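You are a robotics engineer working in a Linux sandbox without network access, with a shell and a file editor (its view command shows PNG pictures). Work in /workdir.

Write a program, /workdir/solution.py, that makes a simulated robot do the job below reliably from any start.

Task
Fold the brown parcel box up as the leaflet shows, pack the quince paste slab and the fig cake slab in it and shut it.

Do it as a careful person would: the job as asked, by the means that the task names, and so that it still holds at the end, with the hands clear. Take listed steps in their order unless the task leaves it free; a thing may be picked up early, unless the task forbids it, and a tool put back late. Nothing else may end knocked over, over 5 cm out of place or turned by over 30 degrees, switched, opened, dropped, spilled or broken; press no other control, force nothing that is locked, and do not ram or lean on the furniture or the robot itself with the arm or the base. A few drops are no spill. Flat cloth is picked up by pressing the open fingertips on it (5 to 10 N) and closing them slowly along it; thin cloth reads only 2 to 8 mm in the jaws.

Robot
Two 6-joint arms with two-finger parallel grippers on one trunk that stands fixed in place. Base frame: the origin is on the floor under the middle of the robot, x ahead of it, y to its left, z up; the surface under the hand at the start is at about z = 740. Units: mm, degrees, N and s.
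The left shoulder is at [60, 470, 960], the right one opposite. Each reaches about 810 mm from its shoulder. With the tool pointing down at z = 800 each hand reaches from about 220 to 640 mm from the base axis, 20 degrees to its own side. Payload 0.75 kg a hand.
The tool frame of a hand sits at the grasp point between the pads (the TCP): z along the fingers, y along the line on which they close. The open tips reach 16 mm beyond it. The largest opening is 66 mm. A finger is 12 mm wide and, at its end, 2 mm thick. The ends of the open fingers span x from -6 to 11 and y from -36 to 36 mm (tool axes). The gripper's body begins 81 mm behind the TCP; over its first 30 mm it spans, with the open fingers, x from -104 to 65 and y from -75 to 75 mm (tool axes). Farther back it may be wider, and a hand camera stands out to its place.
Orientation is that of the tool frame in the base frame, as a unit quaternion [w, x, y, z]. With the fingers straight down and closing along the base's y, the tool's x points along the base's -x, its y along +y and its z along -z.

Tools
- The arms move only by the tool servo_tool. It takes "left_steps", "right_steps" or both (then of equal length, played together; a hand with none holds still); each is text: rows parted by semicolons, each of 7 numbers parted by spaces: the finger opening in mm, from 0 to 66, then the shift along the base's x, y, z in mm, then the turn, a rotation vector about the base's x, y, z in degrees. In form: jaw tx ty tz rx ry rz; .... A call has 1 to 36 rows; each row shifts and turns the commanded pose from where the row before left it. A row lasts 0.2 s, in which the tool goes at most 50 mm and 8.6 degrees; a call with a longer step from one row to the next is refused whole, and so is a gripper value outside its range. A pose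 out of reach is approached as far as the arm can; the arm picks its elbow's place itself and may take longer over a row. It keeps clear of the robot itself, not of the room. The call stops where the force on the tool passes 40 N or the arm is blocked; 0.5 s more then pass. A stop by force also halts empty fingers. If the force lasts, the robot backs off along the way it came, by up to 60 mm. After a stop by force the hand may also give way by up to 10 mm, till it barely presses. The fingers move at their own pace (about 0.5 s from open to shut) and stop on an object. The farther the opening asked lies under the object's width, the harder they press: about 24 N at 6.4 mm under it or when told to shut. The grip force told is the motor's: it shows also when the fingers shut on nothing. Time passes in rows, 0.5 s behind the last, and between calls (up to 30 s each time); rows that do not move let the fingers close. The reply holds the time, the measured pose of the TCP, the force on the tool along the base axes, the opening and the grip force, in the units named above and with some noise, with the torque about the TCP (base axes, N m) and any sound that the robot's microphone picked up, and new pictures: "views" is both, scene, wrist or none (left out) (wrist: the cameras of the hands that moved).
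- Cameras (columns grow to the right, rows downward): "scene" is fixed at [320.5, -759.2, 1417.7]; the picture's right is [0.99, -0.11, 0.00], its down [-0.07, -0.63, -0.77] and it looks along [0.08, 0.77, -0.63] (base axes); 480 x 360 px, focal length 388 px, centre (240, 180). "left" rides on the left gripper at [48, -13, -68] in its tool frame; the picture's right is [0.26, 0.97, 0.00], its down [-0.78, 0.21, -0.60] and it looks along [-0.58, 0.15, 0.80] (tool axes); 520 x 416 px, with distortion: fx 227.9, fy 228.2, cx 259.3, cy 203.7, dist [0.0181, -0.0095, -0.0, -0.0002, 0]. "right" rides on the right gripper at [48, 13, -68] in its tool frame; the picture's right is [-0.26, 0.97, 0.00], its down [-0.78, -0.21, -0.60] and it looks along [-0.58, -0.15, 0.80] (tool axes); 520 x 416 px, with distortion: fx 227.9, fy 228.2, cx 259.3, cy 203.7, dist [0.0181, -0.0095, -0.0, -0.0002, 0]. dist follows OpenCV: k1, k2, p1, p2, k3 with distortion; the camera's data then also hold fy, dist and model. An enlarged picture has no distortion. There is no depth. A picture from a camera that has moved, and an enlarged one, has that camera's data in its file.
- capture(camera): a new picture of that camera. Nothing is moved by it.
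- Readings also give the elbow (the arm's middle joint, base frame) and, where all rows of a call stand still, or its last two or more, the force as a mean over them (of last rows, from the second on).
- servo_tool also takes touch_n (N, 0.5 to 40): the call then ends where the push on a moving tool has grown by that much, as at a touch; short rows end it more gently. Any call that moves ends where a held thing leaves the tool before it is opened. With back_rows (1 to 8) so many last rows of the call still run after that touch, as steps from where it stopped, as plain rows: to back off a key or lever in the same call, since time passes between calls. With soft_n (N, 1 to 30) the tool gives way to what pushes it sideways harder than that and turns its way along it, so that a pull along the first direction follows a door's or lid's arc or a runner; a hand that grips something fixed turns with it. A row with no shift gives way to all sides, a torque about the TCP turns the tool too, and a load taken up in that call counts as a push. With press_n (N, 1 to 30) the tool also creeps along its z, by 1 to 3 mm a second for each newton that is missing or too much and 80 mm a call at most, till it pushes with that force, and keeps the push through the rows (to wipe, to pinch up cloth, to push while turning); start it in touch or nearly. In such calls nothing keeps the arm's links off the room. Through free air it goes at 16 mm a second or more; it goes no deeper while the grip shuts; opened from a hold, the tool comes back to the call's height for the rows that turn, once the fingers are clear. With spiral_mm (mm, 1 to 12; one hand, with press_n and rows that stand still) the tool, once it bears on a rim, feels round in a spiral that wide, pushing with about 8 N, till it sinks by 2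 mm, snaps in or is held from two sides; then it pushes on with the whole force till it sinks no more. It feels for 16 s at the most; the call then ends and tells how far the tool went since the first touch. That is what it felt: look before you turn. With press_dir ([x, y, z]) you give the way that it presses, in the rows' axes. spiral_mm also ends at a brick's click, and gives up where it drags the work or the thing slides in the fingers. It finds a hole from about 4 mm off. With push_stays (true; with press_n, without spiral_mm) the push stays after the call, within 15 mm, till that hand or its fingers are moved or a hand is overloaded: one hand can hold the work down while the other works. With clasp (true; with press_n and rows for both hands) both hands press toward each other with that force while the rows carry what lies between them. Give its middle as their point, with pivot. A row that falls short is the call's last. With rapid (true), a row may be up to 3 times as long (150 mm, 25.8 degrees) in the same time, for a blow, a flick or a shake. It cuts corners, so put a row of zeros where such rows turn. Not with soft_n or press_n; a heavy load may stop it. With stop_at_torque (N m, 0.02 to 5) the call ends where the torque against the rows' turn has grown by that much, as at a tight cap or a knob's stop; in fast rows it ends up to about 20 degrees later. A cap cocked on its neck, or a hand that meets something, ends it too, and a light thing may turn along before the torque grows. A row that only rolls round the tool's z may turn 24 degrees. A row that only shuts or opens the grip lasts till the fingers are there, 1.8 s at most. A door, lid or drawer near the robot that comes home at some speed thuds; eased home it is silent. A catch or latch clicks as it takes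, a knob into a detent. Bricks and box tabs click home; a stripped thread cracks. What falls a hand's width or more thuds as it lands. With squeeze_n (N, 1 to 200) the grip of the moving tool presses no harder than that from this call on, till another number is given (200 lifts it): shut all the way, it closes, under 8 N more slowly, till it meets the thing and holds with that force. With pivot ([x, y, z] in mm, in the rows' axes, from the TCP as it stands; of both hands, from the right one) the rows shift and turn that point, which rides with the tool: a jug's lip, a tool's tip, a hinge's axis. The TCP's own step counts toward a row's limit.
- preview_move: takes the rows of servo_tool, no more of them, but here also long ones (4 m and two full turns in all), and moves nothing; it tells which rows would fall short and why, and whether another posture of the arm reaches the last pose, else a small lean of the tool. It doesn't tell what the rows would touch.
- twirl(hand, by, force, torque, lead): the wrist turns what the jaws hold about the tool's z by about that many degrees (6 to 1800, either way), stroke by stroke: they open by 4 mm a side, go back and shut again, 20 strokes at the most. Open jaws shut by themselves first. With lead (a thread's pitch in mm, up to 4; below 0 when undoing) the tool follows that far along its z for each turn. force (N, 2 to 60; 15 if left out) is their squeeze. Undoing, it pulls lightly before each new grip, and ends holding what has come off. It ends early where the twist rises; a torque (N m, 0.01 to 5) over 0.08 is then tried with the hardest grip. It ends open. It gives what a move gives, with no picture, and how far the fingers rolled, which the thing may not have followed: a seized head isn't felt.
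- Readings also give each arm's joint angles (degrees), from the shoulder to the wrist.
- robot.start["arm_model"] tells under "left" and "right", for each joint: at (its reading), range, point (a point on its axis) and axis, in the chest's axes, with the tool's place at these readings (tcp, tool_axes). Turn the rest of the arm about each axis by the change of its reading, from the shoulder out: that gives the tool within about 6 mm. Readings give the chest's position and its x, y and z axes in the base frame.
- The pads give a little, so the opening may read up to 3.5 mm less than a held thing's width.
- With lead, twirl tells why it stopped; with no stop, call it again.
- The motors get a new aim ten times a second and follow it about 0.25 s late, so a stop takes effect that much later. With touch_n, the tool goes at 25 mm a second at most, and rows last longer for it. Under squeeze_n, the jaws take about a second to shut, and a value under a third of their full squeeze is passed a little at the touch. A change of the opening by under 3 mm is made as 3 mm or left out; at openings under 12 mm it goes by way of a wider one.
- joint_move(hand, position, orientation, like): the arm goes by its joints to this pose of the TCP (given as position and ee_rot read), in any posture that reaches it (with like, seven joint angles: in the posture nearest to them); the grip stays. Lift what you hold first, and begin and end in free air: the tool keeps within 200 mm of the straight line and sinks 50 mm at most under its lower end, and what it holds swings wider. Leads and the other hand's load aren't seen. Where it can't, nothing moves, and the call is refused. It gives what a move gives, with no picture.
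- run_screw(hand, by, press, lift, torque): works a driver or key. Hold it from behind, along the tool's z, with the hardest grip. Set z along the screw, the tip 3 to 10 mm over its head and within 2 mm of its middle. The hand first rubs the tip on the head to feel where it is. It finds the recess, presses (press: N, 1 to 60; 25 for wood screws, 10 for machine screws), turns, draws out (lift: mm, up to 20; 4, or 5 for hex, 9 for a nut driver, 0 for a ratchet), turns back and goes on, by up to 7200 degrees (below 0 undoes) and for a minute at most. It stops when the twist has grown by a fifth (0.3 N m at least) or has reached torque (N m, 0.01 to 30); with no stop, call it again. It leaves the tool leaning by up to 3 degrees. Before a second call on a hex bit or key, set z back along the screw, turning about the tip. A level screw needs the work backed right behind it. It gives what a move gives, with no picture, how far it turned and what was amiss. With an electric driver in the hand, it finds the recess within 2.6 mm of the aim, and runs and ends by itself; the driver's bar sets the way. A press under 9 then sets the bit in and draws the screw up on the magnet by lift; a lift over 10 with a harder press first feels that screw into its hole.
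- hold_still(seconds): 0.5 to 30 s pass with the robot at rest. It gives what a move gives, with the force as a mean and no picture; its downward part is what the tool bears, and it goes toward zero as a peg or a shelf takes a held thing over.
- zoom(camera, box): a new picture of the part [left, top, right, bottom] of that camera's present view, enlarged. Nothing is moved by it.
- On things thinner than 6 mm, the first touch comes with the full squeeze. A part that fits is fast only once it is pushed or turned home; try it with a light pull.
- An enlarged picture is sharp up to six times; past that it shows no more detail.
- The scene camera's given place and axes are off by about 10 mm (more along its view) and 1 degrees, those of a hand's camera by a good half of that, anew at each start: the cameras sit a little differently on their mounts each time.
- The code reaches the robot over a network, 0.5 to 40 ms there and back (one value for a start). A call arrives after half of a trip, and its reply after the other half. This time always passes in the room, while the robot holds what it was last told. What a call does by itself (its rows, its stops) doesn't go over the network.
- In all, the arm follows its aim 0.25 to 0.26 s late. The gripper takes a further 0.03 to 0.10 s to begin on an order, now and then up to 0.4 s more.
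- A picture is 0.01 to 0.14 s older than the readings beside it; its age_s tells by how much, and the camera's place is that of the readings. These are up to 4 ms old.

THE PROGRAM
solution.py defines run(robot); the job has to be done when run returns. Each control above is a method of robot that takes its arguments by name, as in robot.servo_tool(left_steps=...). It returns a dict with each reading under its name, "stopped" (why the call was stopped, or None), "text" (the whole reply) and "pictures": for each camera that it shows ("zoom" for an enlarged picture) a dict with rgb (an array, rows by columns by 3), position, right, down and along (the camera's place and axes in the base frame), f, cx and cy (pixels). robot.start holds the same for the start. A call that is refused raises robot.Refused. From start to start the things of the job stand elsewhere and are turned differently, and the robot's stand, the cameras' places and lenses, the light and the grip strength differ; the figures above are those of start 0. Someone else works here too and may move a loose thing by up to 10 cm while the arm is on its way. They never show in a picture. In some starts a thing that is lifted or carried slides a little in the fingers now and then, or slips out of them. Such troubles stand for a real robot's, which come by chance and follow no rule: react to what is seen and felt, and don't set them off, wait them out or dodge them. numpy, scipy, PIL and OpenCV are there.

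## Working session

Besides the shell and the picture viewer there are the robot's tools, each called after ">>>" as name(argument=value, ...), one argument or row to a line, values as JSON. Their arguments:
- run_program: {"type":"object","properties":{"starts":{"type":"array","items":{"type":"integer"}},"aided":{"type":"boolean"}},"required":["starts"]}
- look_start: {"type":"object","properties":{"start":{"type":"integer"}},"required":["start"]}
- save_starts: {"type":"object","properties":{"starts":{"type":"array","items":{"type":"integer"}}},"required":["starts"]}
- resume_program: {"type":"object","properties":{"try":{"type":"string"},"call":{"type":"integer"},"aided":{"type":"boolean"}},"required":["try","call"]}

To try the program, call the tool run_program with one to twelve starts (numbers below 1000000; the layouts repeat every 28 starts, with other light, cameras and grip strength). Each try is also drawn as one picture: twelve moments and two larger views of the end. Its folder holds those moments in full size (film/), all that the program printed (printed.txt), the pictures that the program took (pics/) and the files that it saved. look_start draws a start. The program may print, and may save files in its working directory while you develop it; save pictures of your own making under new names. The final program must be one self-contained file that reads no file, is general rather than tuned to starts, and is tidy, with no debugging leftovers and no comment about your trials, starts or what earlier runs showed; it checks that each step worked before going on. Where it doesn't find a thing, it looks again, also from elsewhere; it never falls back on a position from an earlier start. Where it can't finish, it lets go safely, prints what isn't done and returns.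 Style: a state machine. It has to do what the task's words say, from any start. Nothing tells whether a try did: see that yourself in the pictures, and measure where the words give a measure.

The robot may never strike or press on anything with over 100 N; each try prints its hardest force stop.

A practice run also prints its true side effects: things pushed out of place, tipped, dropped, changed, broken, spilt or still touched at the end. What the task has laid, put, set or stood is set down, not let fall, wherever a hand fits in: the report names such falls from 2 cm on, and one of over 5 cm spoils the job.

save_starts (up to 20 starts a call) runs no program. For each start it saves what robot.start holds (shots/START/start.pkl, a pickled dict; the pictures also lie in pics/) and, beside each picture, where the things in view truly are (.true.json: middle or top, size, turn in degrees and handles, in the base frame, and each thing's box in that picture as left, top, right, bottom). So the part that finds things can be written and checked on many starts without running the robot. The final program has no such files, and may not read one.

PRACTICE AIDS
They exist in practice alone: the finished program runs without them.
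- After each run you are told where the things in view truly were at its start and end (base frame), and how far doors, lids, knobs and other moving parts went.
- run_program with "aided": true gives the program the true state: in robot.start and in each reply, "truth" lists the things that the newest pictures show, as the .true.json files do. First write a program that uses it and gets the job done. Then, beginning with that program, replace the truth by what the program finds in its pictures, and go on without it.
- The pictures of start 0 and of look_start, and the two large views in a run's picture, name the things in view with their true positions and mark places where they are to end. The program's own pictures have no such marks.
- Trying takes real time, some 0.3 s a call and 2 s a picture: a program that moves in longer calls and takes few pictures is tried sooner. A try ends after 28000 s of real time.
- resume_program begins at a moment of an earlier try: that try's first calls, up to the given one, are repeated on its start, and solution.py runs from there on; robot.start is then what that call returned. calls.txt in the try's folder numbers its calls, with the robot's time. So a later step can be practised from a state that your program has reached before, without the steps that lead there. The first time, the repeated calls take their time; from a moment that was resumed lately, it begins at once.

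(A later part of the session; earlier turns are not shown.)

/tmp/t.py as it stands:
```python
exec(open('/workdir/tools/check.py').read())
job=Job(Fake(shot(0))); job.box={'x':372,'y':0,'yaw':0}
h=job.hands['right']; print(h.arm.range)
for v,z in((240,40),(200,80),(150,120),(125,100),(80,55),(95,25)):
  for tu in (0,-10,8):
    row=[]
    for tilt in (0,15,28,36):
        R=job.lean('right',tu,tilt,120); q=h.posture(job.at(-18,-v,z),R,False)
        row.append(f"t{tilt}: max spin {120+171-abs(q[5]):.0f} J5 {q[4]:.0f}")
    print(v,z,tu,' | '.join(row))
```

```bash
cd /workdir && for r in 081 086 087 088 093; do echo "=== $r"; ls runs/${r}_start0 | grep -v '^o' | tr '\n' ' '; echo; if [ -f runs/${r}_start0/solution.py ]; then awk '/^STATE=/{f=1;next} f' runs/${r}_start0/solution.py; fi;  cat runs/${r}_start0/printed.txt; done 2>&1 | cut -c1-240
```

```text
=== 081
calls.txt film film.png pics printed.txt solution.py state_174_lside.pkl state_201_braced.pkl state_212_pinch.pkl 
def run(robot):
    job=load_state(Job,robot,STATE); rig=job.rig; R,L=job.hands['right'],job.hands['left']
    job.stand_back(); truth(job)
    job.crease_side('left'); truth(job); save_state(job,'lside')
    if job.box['left outer']<20: return
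    job.raise_back('left'); 
    for i in range(3):
        truth(job); e=87-job.box['back']
        if abs(e)<3: break
        rig.move({'left':[(L.aim-UP*e*0.3,),STILL,STILL]},mm=2)
    job.brace('right'); job.let_go('left'); truth(job); save_state(job,'braced')
    job.roll_side('left'); save_state(job,'pinch')
    rig.move({'left': [job.fork('left', 106, 20, 0, 24), STILL, STILL]}); peek(job,'left','open')
  truth T[346,-28,742 y4 t0] lbe=88 lfe=90 rbe=89 rfe=87
#161 under [ 0.6  0.9 -0.7] [-4.  6.  2.] [-4. -8.  2.] 65.9 T[349,-25,755 y4 t14] back=34 front=86 lbe=88 lfe=90 rbe=89 rfe=87
#163 lowered [-0.2 -0.5 -0.4] [-3.  4.  2.] [3. 3. 5.] 65.9 T[345,-28,741 y4 t0] back=34 front=86 lbe=88 lfe=90 li=2 lo=5 lt=3 rbe=89 rfe=87
#165 peak [ 0.2 -2.5 -4. ] [-3.  6.  1.] [2. 0. 6.] 28.6 T[345,-28,741 y4 t0] back=34 front=85 lbe=88 lfe=90 li=7 lo=85 lt=7 rbe=89 rfe=87
  look#171 106 x=360.2/332.0 y=-25.8/-32.0 yaw=3.1/7.0 front=72.7/67.9 back=31.8/33.4 lo=41.8/39.2 lfe=89.6/89.5~2 lbe=88.5/88.5~2 rfe=86.6/86.6~2 rbe=89.1/89.0~2 
  truth T[332,-32,773 y7 t33] front=68 lbe=88 lfe=90 lo=39 rbe=89 rfe=87
#178 pinched [-1.3  0.5 -3.5] [ 9. -8.  0.] [6. 6. 0.] 2.0 T[332,-32,773 y7 t33] back=34 front=68 lbe=89 lfe=90 lo=39 rbe=89 rfe=87
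#180 raised [-2.5  0.   4.5] [-3. -2. 16.] [6. 6. 0.] 2.1 T[320,-32,742 y7 t0] back=52 front=68 lbe=90 lfe=90 lo=39 rbe=89 rfe=87
  truth T[320,-32,742 y7 t0] back=52 front=68 lbe=90 lfe=90 lo=39 rbe=89 rfe=87
  truth T[325,-28,741 y4 t0] back=79 front=68 lbe=91 lfe=90 lo=39 rbe=89 rfe=87
  truth T[326,-28,741 y4 t0] back=81 front=68 lbe=91 lfe=90 lo=39 rbe=89 rfe=87
#195 landed [ 2.2  0.8 -0.6] [ 2.  1. 10.] [-3. -4. 10.] 17.4 T[326,-28,741 y4 t0] back=84 front=69 lbe=91 lfe=90 lo=39 rbe=89 rfe=87
#197 braced [-1.3 -0.2 -1. ] [-4. -1. 23.] [-3. -2. 10.] 15.4 T[326,-28,741 y4 t0] back=85 front=86 lbe=90 lfe=90 lo=39 rbe=90 rfe=86
  truth T[326,-27,741 y4 t0] front=86 lbe=90 lfe=90 lo=29 rbe=89 rfe=85
#204 upright [ 0.9  0.2 -1. ] [-3.  6.  1.] [-2. -1. 24.] 63.6 T[328,-33,741 y3 t0] back=85 front=87 lfe=90 li=4 lo=84 lt=5 rbe=96 rfe=92
#206 broken [ 0.5  1.1 -2.5] [-3.  7.  4.] [-4. -0. 23.] 54.5 T[328,-33,741 y3 t0] front=87 lbe=90 lfe=90 li=12 lo=90 lt=67 rbe=96 rfe=92
#208 half [ 2.6 -0.8  0.5] [-1.  4.  4.] [-3. -0. 22.] 43.0 T[328,-33,741 y3 t0] back=85 front=87 lbe=90 lfe=90 li=39 lo=90 lt=97 rbe=96 rfe=92
#210 down [ 1.1 -6.8  4.4] [-2.  0.  7.] [-1. -1. 22.] 21.7 T[328,-33,741 y3 t0] back=85 front=87 lbe=89 lfe=90 li=66 lo=89 lt=96 rbe=96 rfe=92
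#212 pinch [  1.4 -11.8   7.2] [ 0. -4.  5.] [-2.  0. 24.] 20.3 T[328,-33,741 y3 t0] back=85 front=87 lbe=89 lfe=89 li=67 lo=89 lt=96 rbe=96 rfe=92
#214 open [ 0.7 -8.7  6.1] [-0. -3.  7.] [-2. -2. 22.] 25.6 T[327,-32,741 y4 t0] back=85 front=87 lbe=89 lfe=89 li=67 lo=89 lt=95 rbe=94 rfe=91
=== 086
calls.txt film film.png pics printed.txt solution.py state_220_ldone.pkl state_230_moved.pkl state_246_rside.pkl state_255_pinch.pkl state_265_rdone.pkl 
def run(robot):
    job=load_state(Job,robot,STATE); rig=job.rig; R,L=job.hands['right'],job.hands['left']
    job.let_go('left',40); job.let_go('right',18); job.stand_back()
    job.box.update({'left outer':90,'left top':80,'left inner':99,'back':86,'front':87}); job.look('back'); save_state(job,'ldone')
    job.pinch('left',job.wall_grip); rig.move({'left':[(None,None,None,SLACK)]})
    job.box.update(x=360,y=0,yaw=0); rig.move({'left':[job.wall_grip('left',4),STILL]},mm=8,deg=2); job.let_go('left',40); job.stand_back(['left']); job.look(); save_state(job,'moved')
    job.crease_side('right',job.wall_grip); save_state(job,'rside')
    if job.angle('right outer')<20: return
    job.roll_side('right'); save_state(job,'pinch')
    print(job.lock_side('right'))
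    job.let_go('right',40); job.let_go('left',40); job.stand_back()
    job.box.update({'right outer':90,'right top':80,'right inner':99}); job.look(); save_state(job,'rdone')
  look#220 506 x=328.3/326.0 y=-31.9/-30.0 yaw=2.4/3.0 front=87.2/87.2 back=114.4 lo=89.1/89.6 lt=79.9/80.6~2 li=99.0/98.6~2 lfe=89.5/89.5~2 lbe=90.8/89.5 rfe=84.5/86.5~2 rbe=88.7/89.7~2 
  look#230 424 x=356.2/354.0 y=-0.0/2.0 yaw=-0.5/0.0 front=87.2/87.3 back=114.8/86.0 lo=89.2/89.6 lt=79.9/80.6~2 li=99.0/98.7~2 lfe=89.3/89.5~2 lbe=90.7/89.5 rfe=84.5/86.5~2 rbe=88.7/89.6~2 
#238 under [-0.3  0.5  0.4] [-4. -3.  3.] [ 4. -6. -2.] 65.9 T[353,5,756 y0 t8] back=86 front=87 lbe=90 lfe=90 li=100 lo=90 lt=80 rbe=90 rfe=86
#240 lowered [-0.1  0.5 -0.1] [-4. -3.  3.] [-4.  7. 12.] 65.9 T[355,2,741 y0 t0] back=86 front=88 lbe=90 lfe=90 li=100 lo=90 lt=81 rfe=86 ri=2 ro=5 rt=3
#242 peak [ 0.2 -0.3 -3.9] [-4. -6.  2.] [-1.  5. 10.] 29.7 T[355,2,741 y0 t0] front=88 lbe=90 lfe=90 li=100 lo=90 lt=81 rbe=90 rfe=89 ri=7 ro=84 rt=8
  look#246 289 x=357.4/355.0 y=1.6/2.0 yaw=-0.6/0.0 front=87.6/87.5 back=116.2/86.1 lo=90.0/90.4 lt=80.0/80.9~2 li=99.0/99.4~2 lfe=89.3/90.0~2 lbe=90.7/90.0~2 ro=40.2 rfe=84.3/88.9~2 rbe=88.7/89.5~2 
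#249 upright [ 2.1 -0.2 -2.2] [-3. -5.  2.] [-2.  5. 13.] 64.0 T[356,4,741 y0 t0] back=86 front=88 lbe=90 lfe=90 li=99 lo=90 lt=81 rbe=90 rfe=89 ri=4 ro=86 rt=5
#251 broken [ 2.5 -1.7 -2.9] [-4. -6.  5.] [-1.  6. 12.] 54.7 T[356,4,741 y0 t0] front=88 lbe=90 lfe=90 li=99 lo=90 lt=81 rbe=90 rfe=90 ri=12 ro=90 rt=68
#253 down [0. 0. 0.] [-5. -6.  7.] [-1.  6. 12.] 29.5 T[356,4,741 y0 t0] back=86 front=88 lbe=90 lfe=90 li=99 lo=90 lt=81 rbe=90 rfe=90 ri=62 ro=90 rt=98
#255 pinch [ 0.6  0.2 -0.3] [4. 8. 5.] [-1.  4. 11.] 8.7 T[356,4,741 y1 t0] back=86 front=87 lbe=90 lfe=90 li=99 lo=90 lt=81 rbe=90 rfe=90 ri=109 ro=90 rt=72
#257 tilt 0 [-0.1 -0.4 -0.4] [-2. -4. 21.] [-2.  3. 11.] 8.4 T[356,4,741 y1 t0] back=86 front=88 lbe=90 lfe=90 li=99 lo=90 lt=81 rbe=90 rfe=90 ri=104 ro=90 rt=76
NOTE  ['heard=click, click', 'SOUND heard: click, click']
#259 tilt 6 [-0.3  4.7 -0.7] [-1.  2. 17.] [-0.  4. 12.] 9.0 T[356,4,741 y1 t0] back=88 front=88 lbe=90 lfe=90 li=99 lo=90 lt=81 rbe=90 rfe=90 ri=99 ro=90 rt=81
True
  look#265 510 x=358.3/356.0 y=3.0/4.0 yaw=0.3/1.0 front=88.6/88.5 back=115.6~2 lo=90.5/89.6 lt=79.9/80.7~2 li=99.0/98.6~2 lfe=89.3/89.5~2 lbe=90.8/89.5 ro=90.0/89.6~2 rt=80.0/82.0~2 ri=99.0/97.3~2 rfe=84.3/89.5 rbe=89.9/89.5 
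=== 087
calls.txt film film.png pics printed.txt solution.py state_300_packed.pkl state_316_bent.pkl state_329_wings.pkl 
def run(robot):
    job=load_state(Job,robot,STATE); rig=job.rig; R,L=job.hands['right'],job.hands['left']
    job.box['back']=88; job.look()
    job.slabs={}
    for h in HANDS: job.slabs.update(find_slabs(rig.view(h)))
    print(job.slabs)
    for s in SLABS:
        job.pack(s); job.stand_back(); job.look()
    save_state(job,'packed')
    job.bend_wings(); save_state(job,'bent')
    job.fold_wings(); save_state(job,'wings')
  look#268 653 x=358.3/356.0 y=3.2/4.0 yaw=0.2/1.0 front=88.5 back=89.1 lo=90.0/89.6 lt=79.9/80.7~2 li=99.0/98.6~2 lfe=89.2/89.5~2 lbe=90.8~2 ro=90.1/89.6~2 rt=80.0/82.0~2 ri=99.0/97.3~2 rfe=84.4/89.5 rbe=89.8/89.5~2 
{'quince paste slab': array([466.7, 293.7,  73.4]), 'fig cake slab': array([ 376.6, -334.5,   65.6])}
   slab {'quince paste slab': array([465.9, 294.4,  73.8])} [463.0, 295.0, 750.0] -106.0
#275 gripped [-3.6  1.2 -2.9] [1. 0. 4.] [6. 6. 0.] 49.8 T[356,4,741 y1 t0] lbe=90 lfe=90 li=99 lo=90 lt=81 rbe=90 ri=97 ro=90 rt=82
#277 over [0. 0. 0.] [-4.  7. -1.] [5. 6. 1.] 49.8 T[356,4,741 y1 t0] back=89 front=89 lbe=90 lfe=90 li=99 lo=90 lt=81 ri=97 ro=90 rt=82
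#280 in [-0.5  0.6  1.2] [-5.  7.  5.] [6. 6. 1.] 49.8 T[356,4,741 y1 t0] back=89 front=89 lbe=90 lfe=90 li=99 lo=90 lt=81 rbe=90 rfe=90 ri=97 ro=90 rt=82
  look#285 690 x=358.6/356.0 y=3.5/4.0 yaw=0.2/1.0 front=89.1/89.1 back=89.1/89.0 lo=89.6/89.6 lt=79.8/80.7~2 li=99.0/98.6~2 lfe=89.2/89.5~2 lbe=90.8/89.5~2 ro=90.2/89.6~2 rt=80.0/82.0~2 ri=99.0/97.3~2 rfe=84.6/89.5 rbe=89.7/89.5~2 
   slab {'fig cake slab': array([ 377. , -336.5,   65.6])} [377.0, -335.0, 750.0] -114.0
#290 gripped [-2.7 -0.5 -0.4] [-2. -0.  3.] [ 5. -6.  1.] 44.0 T[356,4,741 y1 t0] lfe=90 li=99 lo=90 lt=81 rbe=90 ri=97 ro=90 rt=82
#292 over [0. 0. 0.] [-4. -7. -0.] [ 6. -6.  1.] 44.0 T[356,4,741 y1 t0] back=89 front=89 li=99 lo=90 lt=81 rbe=90 ri=97 ro=90 rt=82
#295 in [ 0.5  0.9 -0.1] [-3. -7.  3.] [ 5. -6.  1.] 44.0 T[356,4,741 y1 t0] back=89 front=89 lbe=90 lfe=90 li=99 lo=90 lt=81 rbe=90 ri=97 ro=90 rt=82
  look#300 716 x=358.2/356.0 y=3.4/4.0 yaw=0.2/1.0 front=88.6/89.1 back=89.2/89.1 lo=89.5/89.6 lt=79.7/80.7~2 li=99.0/98.6~2 lfe=89.3/89.5~2 lbe=90.8~2 ro=90.6/89.6~2 rt=80.0/82.0~2 ri=99.0/97.3~2 rfe=84.7/89.5 rbe=89.6/89.5~2 
#304 pinched [-3.3  0.9 -4. ] [1. 1. 2.] [-1. -1.  2.] 2.0 T[355,4,741 y1 t0] lbe=90 li=99 lo=90 lt=81 rbe=90 ri=97 ro=90 rt=82
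#306 twisted [-2.1  0.9 -2.6] [-6. 10. -0.] [-1. -2.  4.] 2.2 T[356,6,742 y0 t0] lbe=90 lfe=90 li=99 lo=90 lt=81 lw=124 rbe=90 ro=90 rt=82
#308 pinched [-2.5  0.9 -2. ] [-2. -1.  3.] [ 5. -6. -2.] 2.0 T[355,6,742 y0 t0] lbe=90 lfe=90 li=99 lo=90 lt=81 lw=59 lid=-2 rbe=90 ro=90 rt=82
#310 twisted [-1.2  0.3 -1.4] [-6. -9.  1.] [ 4. -4. -3.] 2.2 T[358,6,742 y1 t0] lbe=90 li=99 lo=90 lt=81 lw=58 rbe=90 ri=97 ro=90 rt=82 rw=124
  look#316 657 x=359.7/357.0 y=4.6/5.0 yaw=-0.4/0.0 front=88.0 back=90.5 lo=89.9/89.6 lt=79.7/80.7~2 li=99.0/98.6~2 lfe=89.4/89.5~2 lbe=90.8/89.5~2 lw=54.4/57.6~4 ro=91.1/89.6~2 rt=80.0/82.0~2 ri=99.0/97.3~2 rfe=84.6/89.5 rbe=89.5/89.5~2 rw
#319 beside [-1.8 -0.3 -2. ] [-1.  1.  2.] [-2. -2.  2.] 42.0 T[357,5,741 y0 t0] lbe=90 li=99 lo=90 lt=81 lw=58 rbe=90 ri=97 ro=90 rt=82 rw=57
#321 round [-1.1  2.6 -4.2] [-5.  7.  0.] [-6. -8.  1.] 19.3 T[357,4,741 y0 t0] back=90 lbe=90 li=99 lo=90 lt=81 lw=147 rbe=90 ri=97 ro=90 rt=82 rw=149
#323 crimped [-0.8  2.7 -3.6] [-2.  7.  1.] [-3. -7.  3.] 5.7 T[356,3,741 y0 t0] back=90 lbe=90 li=98 lt=81 lw=172 rbe=90 ri=97 ro=90 rt=82 rw=172
#324 crimped [-0.9 -2.4 -2.9] [-3. -7.  3.] [-2.  7.  1.] 6.2 T[356,3,741 y0 t0] back=90 lbe=90 li=98 lt=81 lw=172 rbe=90 ri=97 ro=90 rt=82 rw=172
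  look#329 669 x=359.8/357.0 y=1.5/2.0 yaw=-1.1/-1.0 front=88.1 back=89.5 lo=89.7/89.6 lt=79.6/80.7~2 li=99.0/98.5~2 lfe=89.4/89.5~2 lbe=90.8/89.5~2 lw=86.7/91.6~5 ro=91.4/89.6~2 rt=80.0/82.0~2 ri=99.0/97.3~2 rfe=84.7/89.5 rbe=89.4/89.5~2 r
=== 088
calls.txt film film.png pics printed.txt solution.py state_336_moved.pkl state_350_flapbent.pkl state_359_flap.pkl 
def run(robot):
    job=load_state(Job,robot,STATE); rig=job.rig; R,L=job.hands['right'],job.hands['left']
    job.box.update({'left wing':91,'right wing':91})
    def spot(h,up=0): return job.at(-12, SIDE[h] * 93, 73+up), job.lean(h, 0, 56, -90), 66
    rig.move({h:job.way_to(h,*spot(h,12),130) for h in HANDS},mm=40,deg=8,free=True)
    rig.move({h:[spot(h),(None,None,None,-7*UP),STILL] for h in HANDS},mm=5)
    job.box.update(x=335,y=-90,yaw=0)
    rig.move({h:[spot(h),STILL] for h in HANDS},mm=6)
    job.stand_back(); job.look(); save_state(job,'moved')
    job.bend_flap(); snap(job,'bent'); save_state(job,'flapbent')
    print(job.fold_flap()); snap(job,'crimped'); save_state(job,'flap')
    job.shut_lid(); save_state(job,'pressed')
    job.stand_back(); snap(job,'end')
  look#336 663 x=341.1/339.0 y=-85.8/-85.0 yaw=0.6/1.0 front=88.4/89.5 back=89.4/89.6 lo=89.9/89.6 lt=79.6/80.8~2 li=99.0/98.5~2 lfe=89.5/89.5~2 lbe=90.8/89.5~2 lw=91.1/91.5~2 ro=91.7/89.6~2 rt=80.0/82.4~2 ri=99.0/96.9~2 rfe=84.4/89.5 rbe=8
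#339 steady [-0.9  0.9 -0.6] [ 1.  0. 22.] [5. 3. 2.] 65.7 T[339,-85,741 y1 t0] back=90 front=90 lbe=90 lfe=90 li=98 lo=90 lt=81 lw=92 rt=82 rw=91
#343 pinched [ -1.2  -0.2 -20.3] [11. 12.  3.] [ 2.  0. 23.] 2.0 T[339,-85,741 y1 t0] back=90 front=90 lbe=90 lfe=90 li=98 lo=90 lt=81 lw=92 ri=97 rt=82 rw=91
#346 level T[339,-85,741 y1 t0] back=90 flap=69 front=90 lbe=90 lfe=90 li=98 lo=90 lt=81 lw=92 lid=8 ri=97 rt=82 rw=91 l:e[-0.8  1.  -0.7]F[ 1. -0. 23.] r:e[-0.4  0.5  1.2]F[-1. -1. 10.]
#348 round T[339,-85,741 y1 t0] back=89 flap=127 front=90 lbe=90 lfe=90 li=98 lo=90 lt=81 lw=92 rt=82 rw=91 l:e[-0.9  1.  -0.8]F[ 1. -0. 22.] r:e[ 7.5 -0.1 16.5]F[-3. -8. 16.]
#350 bent T[339,-85,741 y1 t0] back=91 flap=67 front=90 lbe=90 lfe=90 li=98 lo=90 lt=81 lw=92 rt=82 rw=91 l:e[-0.7  0.9 -0.7]F[ 1.  0. 23.] r:e[  2.   -3.1 -12.7]F[ 1.  7. -5.]
#353 beside [-0.8  0.9 -0.8] [-1.  0. 23.] [11. 11.  2.] 65.5 T[339,-85,741 y1 t0] back=91 flap=66 front=90 lbe=90 lfe=90 li=98 lo=90 lt=81 lw=92 rt=82 rw=91
#355 round [-0.8  0.9 -0.8] [ 0.  0. 22.] [-1. -1.  9.] 65.7 T[339,-85,741 y1 t0] back=90 flap=134 front=90 lbe=90 lfe=90 li=98 lo=90 lt=81 lw=92 rt=82 rw=91
#357 crimped [-0.8 -1.7  6.8] [-4. -5.  6.] [ 0.  0. 22.] 4.8 T[339,-85,741 y1 t0] back=90 flap=172 front=90 lbe=90 lfe=90 li=98 lo=90 lt=81 lw=92 rt=82 rw=91
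{'right': 4.8}
#359 crimped T[339,-85,741 y1 t0] back=89 flap=88 front=90 lbe=90 lfe=90 li=98 lo=90 lt=81 lw=92 rt=82 rw=91 l:e[-0.7  0.9 -0.8]F[-0. -0. 24.] r:e[-0.5 -1.5  0.2]F[ -8. -11.  -4.]
#362 fork T[339,-85,741 y1 t0] back=89 flap=119 front=90 lbe=90 lfe=90 li=98 lo=90 lt=81 lw=92 lid=3 ri=97 rt=82 rw=91 l:e[-0.7  0.9 -0.8]F[-0.  1. 24.] r:e[-2.6 -0.2 -3.6]F[9. 9. 3.]
#364 50 T[339,-85,741 y1 t0] back=91 flap=113 front=90 lfe=90 li=98 lo=90 lt=81 lw=92 lid=47 ri=97 rt=82 rw=91 l:e[-0.7  0.9 -0.8]F[ 1. -0. 25.] r:e[-2.3 -0.6  3.3]F[ 0. -3.  2.]
#366 66 T[339,-85,741 y1 t0] back=91 flap=114 front=90 lfe=90 li=98 lo=90 lt=81 lw=92 lid=61 rfe=90 rt=82 rw=91 l:e[-0.7  0.9 -0.8]F[-0. -1. 24.] r:e[-2.3 -0.6  4.9]F[0. 3. 5.]
NOTE stopped in row 7 (right hand): the force on the tool passed its limit at 53 N (the reading []
Traceback (most recent call last):
  File "solution.py", line 1241, in run
    job.shut_lid(); save_state(job,'pressed')
    ~~~~~~~~~~~~^^
  File "solution.py", line 1135, in shut_lid
    rig.move({'right': [press(a, 5) for a in np.linspace(69, 90, 7)] + [press(90, 12), STILL]})
    ~~~~~~~~^^^^^^^^^^^^^^^^^^^^^^^^^^^^^^^^^^^^^^^^^^^^^^^^^^^^^^^^^^^^^^^^^^^^^^^^^^^^^^^^^^^
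  File "solution.py", line 508, in move
    raise Hitch(stop)
<run_path>.Hitch: stopped in row 7 (right hand): the force on the tool passed its limit at 53 N (the readings are from after the stop); the commanded pose is now the measured one
=== 093
calls.txt film film.png pics printed.txt solution.py state_360_pressed.pkl 
def run(robot):
    job=load_state(Job,robot,STATE); rig=job.rig; R,L=job.hands['right'],job.hands['left']
    job.shut_lid(); save_state(job,'pressed')
    job.stand_back(); snap(job,'end')
#354 fork T[339,-85,741 y1 t0] back=90 flap=121 front=90 lbe=90 lfe=90 li=98 lo=90 lt=81 lw=92 ri=97 rt=82 rw=91 l:e[-1.   1.  -0.8]F[ 0.  1. 23.] r:e[ 1.1 -3.  -3.6]F[ 8. 12.  4.]
#356 68 T[339,-85,741 y1 t0] flap=124 lid=53 l:e[-1.1  1.  -0.8]F[ 1.  0. 22.] r:e[ 7.1 -6.7 12.3]F[-3. -0.  6.]
#358 82 T[339,-85,741 y1 t0] flap=100 lid=77 rfe=90 l:e[-1.   0.9 -0.8]F[-0.  1. 24.] r:e[ 1.2 -6.6  4.2]F[ 2. -0. -1.]
#360 pressed T[339,-85,741 y1 t0] flap=90 lid=90 l:e[-1.   0.9 -0.8]F[ 0.  0. 24.] r:e[ -4.1 -11.1  -2.1]F[ 1. -1.  4.]
#362 end T[339,-85,741 y1 t0] ro=90 
```

```bash
cd /workdir && cat exp_lock.py; echo ------; cat exp2.py; echo -----; cat exp.py; cat tools/posture.py; cat tools/t.py; nproc; free -g
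```

```text
def truth(job):
    job.rig.view('left'); job.rig.view('right'); job.rig.view('scene'); job.box=true_box(); job.box['x']+=2; print('  truth',truth_line())
def run(robot):
    job=load_state(Job,robot,STATE); rig=job.rig; R,L=job.hands['right'],job.hands['left']
    job.box={'x':346,'y':-29,'yaw':4,'back':34,'front':67}
    Q=job.lean('right',0,15,0)
    job.travel('right',job.at(8,0,52),Q,0,170)
    rig.move({'right':[(job.at(56.5-57*cosd(a),0,3+57*sind(a)),) for a in range(35,-1,-5)]+[(None,None,None,-10*UP),STILL]},mm=4)
    truth(job)
    rig.move({'right':[(None,None,None,SLACK),(job.at(-8,15,8),),(job.at(-8,15,3),),(None,None,None,-17*UP),STILL]},mm=4)
    truth(job)
    job.scoop('left', Fold(job.at(-8, 161, CARD / 2), job.axes @ [0, -1, 0], 70.8, 250), job.lean('left', 0, 8, 0), 52)
    truth(job); r,a=job.side_edge('left'); print(r,a)
    if a<4: return
    job.fold_over('left', Fold(job.at(-8, 98.2, CARD / 2), job.axes @ [0, -1, 0], r, 230), job.lean('left', 0, 25, 0), a, 88+a)
    truth(job); save_state(job,'lside')
    if job.box['left outer']<20: return
    job.stand_back(); truth(job)
    job.raise_back('right'); 
    for i in range(3):
        truth(job); e=87.5-job.box['back']
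        if abs(e)<2: break
        rig.move({'right':[(R.aim-UP*e*1.0,),STILL,STILL]},mm=2)
    save_state(job,'held')
    job.roll_side('left'); save_state(job,'pinch')
------
def run(robot):
    job=load_state(Job,robot,STATE); rig=job.rig; log=[]; rng=np.random.default_rng(1)
    def rec(tag):
        log.append((tag,{n:(h.q+h.lag,h.joints,h.force,np.array(rig.reply[n+'_torque']),h.q) for n,h in job.hands.items()}))
    for ang in ((0,20,0),(15,35,60)):
        P={h:job.at(0,SIDE[h]*190,3) for h in HANDS}
        rig.move({h:[(P[h]+60*UP,job.axes@lean(h,*ang),0),(P[h]+15*UP,)] for h in HANDS},free=True); rec('new')
        rig.move({h:[(P[h],),STILL,STILL] for h in HANDS},mm=5); rec('')
        for i in range(9):
            d=np.r_[rng.uniform(-3,3,2),-rng.uniform(3,10)]; t=rng.uniform(-1.5,1.5,3)
            rig.move({h:[(P[h]+d,rotv(t)@job.axes@lean(h,*ang)),STILL,STILL,STILL] for h in HANDS},mm=5); rec('')
        rig.move({h:[(P[h]+60*UP,),STILL,STILL] for h in HANDS}); rec('')
        for i in range(6):
            d=rng.uniform(-25,25,3)+60*UP; t=rng.uniform(-10,10,3)
            rig.move({h:[(P[h]+d,rotv(t)@job.axes@lean(h,*ang)),STILL,STILL,STILL] for h in HANDS},mm=10); rec('free')
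    pickle.dump((log,{n:h.arm.__dict__ for n,h in job.hands.items()}),open('log.pkl','wb'))
-----
def run(robot):
    job=new_job(robot); rig=job.rig; rng=np.random.default_rng(1); out=[]
    DEAD_BAND[:]=1e-6
    P=[(300,250,110,0,0,0),(330,160,110,0,25,0),(400,160,110,0,0,90),(460,150,120,0,0,120),(470,150,220,0,0,90),(420,150,230,8,0,60),(360,150,120,-10,50,-90),(420,150,140,-20,0,-45),(400,150,180,-60,-15,60),(330,330,120,0,0,45),(540,330,140,0,0,90)]
    def log(tag): out.append((tag,{n:(h.joints,h.arm.inverse(*h.command,h.joints)[0],-h.arm.forward(h.joints,True)[2].T@np.r_[np.degrees(h.force),1000*np.array(rig.reply[n+'_torque'])]) for n,h in job.hands.items()}))
    log(0)
    for x,y,z,*a in P:
        rig.move({n:[(np.array([x,SIDE[n]*y,TABLE+z]),lean(n,*a)),STILL] for n in HANDS},mm=40,deg=7)
        for d in (-3,3,-3):
            ways={}
            for n,h in job.hands.items():
                ways[n]=[]
                for k in (1,2,3):
                    p,R=h.arm.forward(h.q+d*k/3*np.array([1,1,-1,1,1,1])); ways[n].append((p+R@TIP,R))
                ways[n].append(STILL)
            rig.move(ways); log(d)
    pickle.dump(out,open('fric.pkl','wb'))
def posture(self, tip, R, flipped):
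    """Joint angles for a pose, with the wrist bent the usual way or the other."""
    best = (np.inf, None)
    for roll in (-130, -45, 45, 130):
        for twist in (-120, 0, 120):
            seed = np.array([35, 30, 110, roll, -50 if flipped else 50, twist], float)
            q, miss = self.arm.inverse(tip - R @ TIP, R, seed)
            best = min(best, (miss + 100 * ((q[4] < 0) != flipped), q), key=lambda pair: pair[0])
            if best[0] < 0.1:
                return best[1]
    return best[1]

Hand.posture=posture
exec(open('lib.py').read())
from PIL import Image
def proj(cam,P):
    d=np.asarray(P)-cam['position']; z=d@cam['along']; x=d@cam['right']/z; y=d@cam['down']/z
    return np.stack([cam['cx']+cam['f']*x,cam['cy']+cam['f']*y],-1)
ims=[]
for s in (13,4,20,8):
    cam=pickle.load(open(f'shots/{s}/start.pkl','rb'))['pictures']['scene']
    im=cv2.resize(cam['rgb'],None,fx=1.6,fy=1.6,interpolation=cv2.INTER_CUBIC)
    im=(255*(im/255.)**0.7).astype(np.uint8)
    P=np.array([[170,-580,833],[170,580,833],[-200,580,833],[-200,-580,833.]])
    cv2.polylines(im,[(proj(cam,P)*1.6).astype(np.int32)],True,(255,255,0),1)
    ims.append(im)
Image.fromarray(np.vstack([np.hstack(ims[:2]),np.hstack(ims[2:])])).save('v/a.png')
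2
               total        used        free      shared  buff/cache   available
Mem:               3           0           3           0           0           3
Swap:              0           0           0
```

View /workdir/runs/093_start0/film.png

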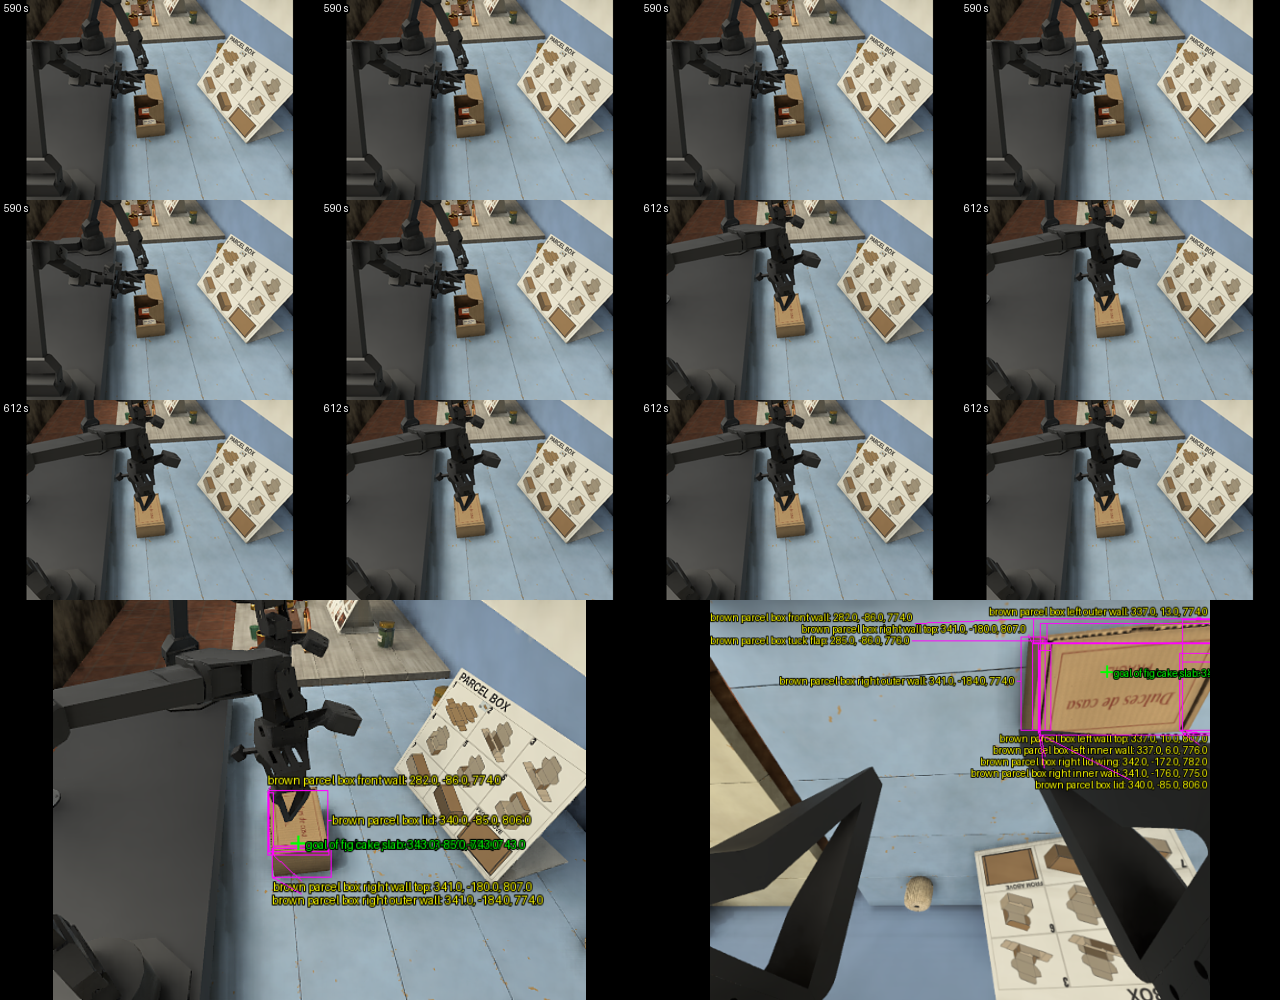

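```bash
cd /workdir && cat runs/069_start0/printed.txt runs/071_start0/printed.txt | cut -c1-200; ls runs/086_start0/pics | head -20; python3 - <<'E'
import json
d=json.load(open('/workdir/shots/0/pics/000_scene.true.json'))
for t in d['things']:
    if 'now' not in t: print({k:v for k,v in t.items()})
print([t for t in d['things'] if 'now' in t][0])
E
```

```text
== back
#56 pinched [-3.5  1.2 -4.6] [ 7. -6.  1.] 2.0 T[309,8,742 y1 t0] lbe=90 rbe=90
#58 raised [-4.5  2.4 -1.8] [ 2. -5.  2.] 2.2 T[304,7,742 y2 t1] back=67 lbe=86 rbe=88
#60 eased [-2.3  1.   1. ] [-5.  5.  0.] 2.0 T[309,7,745 y1 t1] back=30 lbe=88 rbe=90
  look#65 558 x=310.8/309.0 y=7.7/8.0 yaw=0.8/1.0 back=26.5/26.6 lbe=89.1/88.2 rbe=98.4/89.6~2 
== back
#69 pinched [-2.5  0.4  1.3] [-4.  4.  3.] 2.0 T[308,8,742 y1 t0] back=27 lbe=89 rbe=90
#71 raised [-4.3  2.1  0.1] [ 1. -6.  4.] 2.0 T[306,8,742 y1 t0] lbe=86 rbe=87
#73 eased [-3.2  0.9  1.5] [-5.  5.  1.] 2.0 T[308,8,741 y2 t0] back=45 lbe=88 rbe=89
  look#78 571 x=310.4/308.0 y=7.2/7.0 yaw=1.4/2.0 back=39.6/39.5 lbe=88.7/88.5 rbe=98.3/89.2~2 
== far
  look#84 496 x=375.0/373.0 y=-1.0/0.0 yaw=0.7/1.0 back=35.9/36.1 lbe=88.7/88.5 rbe=98.3/89.2~2 
== front
   down [ 0.1 -0.2  0.5]
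#92 scooped [14.7  2.9  2.7] [-7. -1.  1.] 65.9 T[374,1,741 y1 t0] back=36 front=63 lbe=88 rbe=89
#96 peak [ 8.6  3.3 -3.1] [-9.  6.  1.] 35.6 T[374,1,741 y1 t0] back=36 front=86 lbe=88 rbe=89
  look#101 502 x=375.5/373.0 y=-1.6/-1.0 yaw=0.8/1.0 front=42.2/41.2 back=35.8/36.1 lbe=88.4/88.5 rbe=98.2/89.2~2 
== stand
NOTE stopped in row 20 (right hand): the force on the tool passed its limit at 40 N (the readin []
Traceback (most recent call last):
  File "solution.py", line 984, in run
    and step('stand',lambda:job.stand_front(164),lambda:A('front')>81)
        ~~~~^^^^^^^^^^^^^^^^^^^^^^^^^^^^^^^^^^^^^^^^^^^^^^^^^^^^^^^^^^
  File "solution.py", line 975, in step
    print('==',tag); work()
                     ~~~~^^
  File "solution.py", line 984, in <lambda>
    and step('stand',lambda:job.stand_front(164),lambda:A('front')>81)
                            ~~~~~~~~~~~~~~~^^^^^
  File "solution.py", line 845, in stand_front
    self.fold_over('left', self.front_fold(35), self.lean('left', -12, 22, 90), self.angle('front'), peak)
    ~~~~~~~~~~~~~~^^^^^^^^^^^^^^^^^^^^^^^^^^^^^^^^^^^^^^^^^^^^^^^^^^^^^^^^^^^^^^^^^^^^^^^^^^^^^^^^^^^^^^^^
  File "solution.py", line 696, in fold_over
    self.work(name, way + [STILL], squeeze_n=10)
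    ~~~~~~~~~^^^^^^^^^^^^^^^^^^^^^^^^^^^^^^^^^^^
  File "solution.py", line 659, in work
    self.rig.move(ways, mm + 1, deg + 1, **options)
    ~~~~~~~~~~~~~^^^^^^^^^^^^^^^^^^^^^^^^^^^^^^^^^^
  File "solution.py", line 478, in move
    raise Hitch(stop)
<run_path>.Hitch: stopped in row 20 (right hand): the force on the tool passed its limit at 40 N (the readings are from after the stop); the commanded pose is now the measured one
== stand
#107 peak [-4.7  2.4 -0.9] [-11.  12.  18.] 23.1 T[374,-1,741 y1 t0] back=36 front=144 lbe=88 lfe=-19 rbe=89 rfe=-19
  look#112 511 x=375.3/373.0 y=-2.4/-2.0 yaw=0.8/1.0 front=72.9/73.1 back=35.9/36.0 lbe=88.2/88.5 rbe=98.2/89.2~2 lfe:-7 rfe:-7
== bend
#116 pinched [ 0.6  2.1 -0.3] [-0. -0.  3.] 2.0 T[374,-1,742 y1 t0] back=36 front=72 lbe=88 rbe=89
#118 twisted [-0.1 -2.2 -0.8] [-3.  6.  4.] 2.0 T[371,0,742 y2 t0] back=36 front=75 lbe=88 lfe=133 rbe=89
#120 pinched [ 1.7 -2.   0.4] [-2. -3.  1.] 2.0 T[372,0,742 y2 t0] back=36 front=74 lbe=88 lfe=64 rbe=89
#122 twisted [0.1 1.1 0. ] [-4. -7.  3.] 2.0 T[370,-1,741 y2 t0] back=36 front=74 lbe=88 lfe=63 rbe=89 rfe=132
  look#128 601 x=373.2/371.0 y=-2.2/-1.0 yaw=1.0/1.0 front=73.6/73.6 back=35.6/35.8 lfe=47.7/62.6~2 lbe=88.5/88.5 rfe=49.3/62.7~3 rbe=98.2/89.2~2 
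== ears
#131 beside [ 2.7 -1.5  1.7] [-3.  3.  2.] 42.0 T[371,-1,741 y1 t0] back=36 front=74 lbe=88 lfe=63 rbe=89 rfe=63
#133 round [ 2.   1.3 -1.3] [-3.  7.  2.] 19.0 T[363,-18,755 y1 t13] back=33 front=70 lbe=88 lfe=124 rbe=89 rfe=160
#135 crimped [ 2.3  3.3 -2.7] [-3.  8.  3.] 3.6 T[365,-17,753 y1 t12] back=33 front=67 lbe=88 lfe=172 rbe=89 rfe=172
#136 crimped [ 3.6 -3.8 -2.7] [ -2. -10.   2.] 8.3 T[365,-17,753 y1 t12] back=33 front=67 lbe=88 lfe=172 rbe=89 rfe=172
  look#141 401 x=373.2/356.0 y=-42.5/-28.0 yaw=3.5/4.0 front=86.8/67.2 back=34.4/34.2 lbe=88.7/88.5~2 rfe=88.0/90.9~8 rbe=98.2/89.1~2 lfe=-1.0/89.6 
255_left.json
255_left.png
259_left.json
259_left.png
260_right.json
260_right.png
261_zoom.json
261_zoom.png
270_left.json
270_left.png
271_right.json
271_right.png
272_zoom.json
272_zoom.png
281_right.json
281_right.png
283_right.json
283_right.png
285_right.json
285_right.png
{'name': 'brown parcel box', 'centre': [331.0, 38.0, 741.0], 'size': [196.0, 113.0, 3.0], 'yaw': -89.0, 'tilt': 0, 'foot_top_z': [740.0, 743.0], 'box': [191, 160, 239, 211]}
{'name': 'quince paste slab', 'centre': [463.0, 295.0, 750.0], 'size': [88.0, 50.0, 21.0], 'yaw': -106.0, 'tilt': 0, 'foot_top_z': [740.0, 761.0], 'box': [239, 117, 258, 137]}
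{'name': 'brown parcel box inside', 'top': [335.0, 38.0, 743.0], 'size': [152.0, 86.0], 'yaw': -89.0}
{'name': 'fig cake slab', 'centre': [377.0, -335.0, 750.0], 'size': [100.0, 44.0, 20.0], 'yaw': -114.0, 'tilt': 0, 'foot_top_z': [740.0, 760.0], 'box': [231, 275, 265, 327]}
{'name': 'brown parcel box left back ear', 'centre': [416.0, 160.0, 741.0], 'handles': [[411.0, 179.0, 741.0]], 'moves': 'turns', 'axis': [1.0, 0.02, 0.0], 'pivot': [418.0, 135.0, 741.0], 'now': 0.0, 'shut_open': [90.0, 0.0], 'box': [229, 149, 251, 160]}
```

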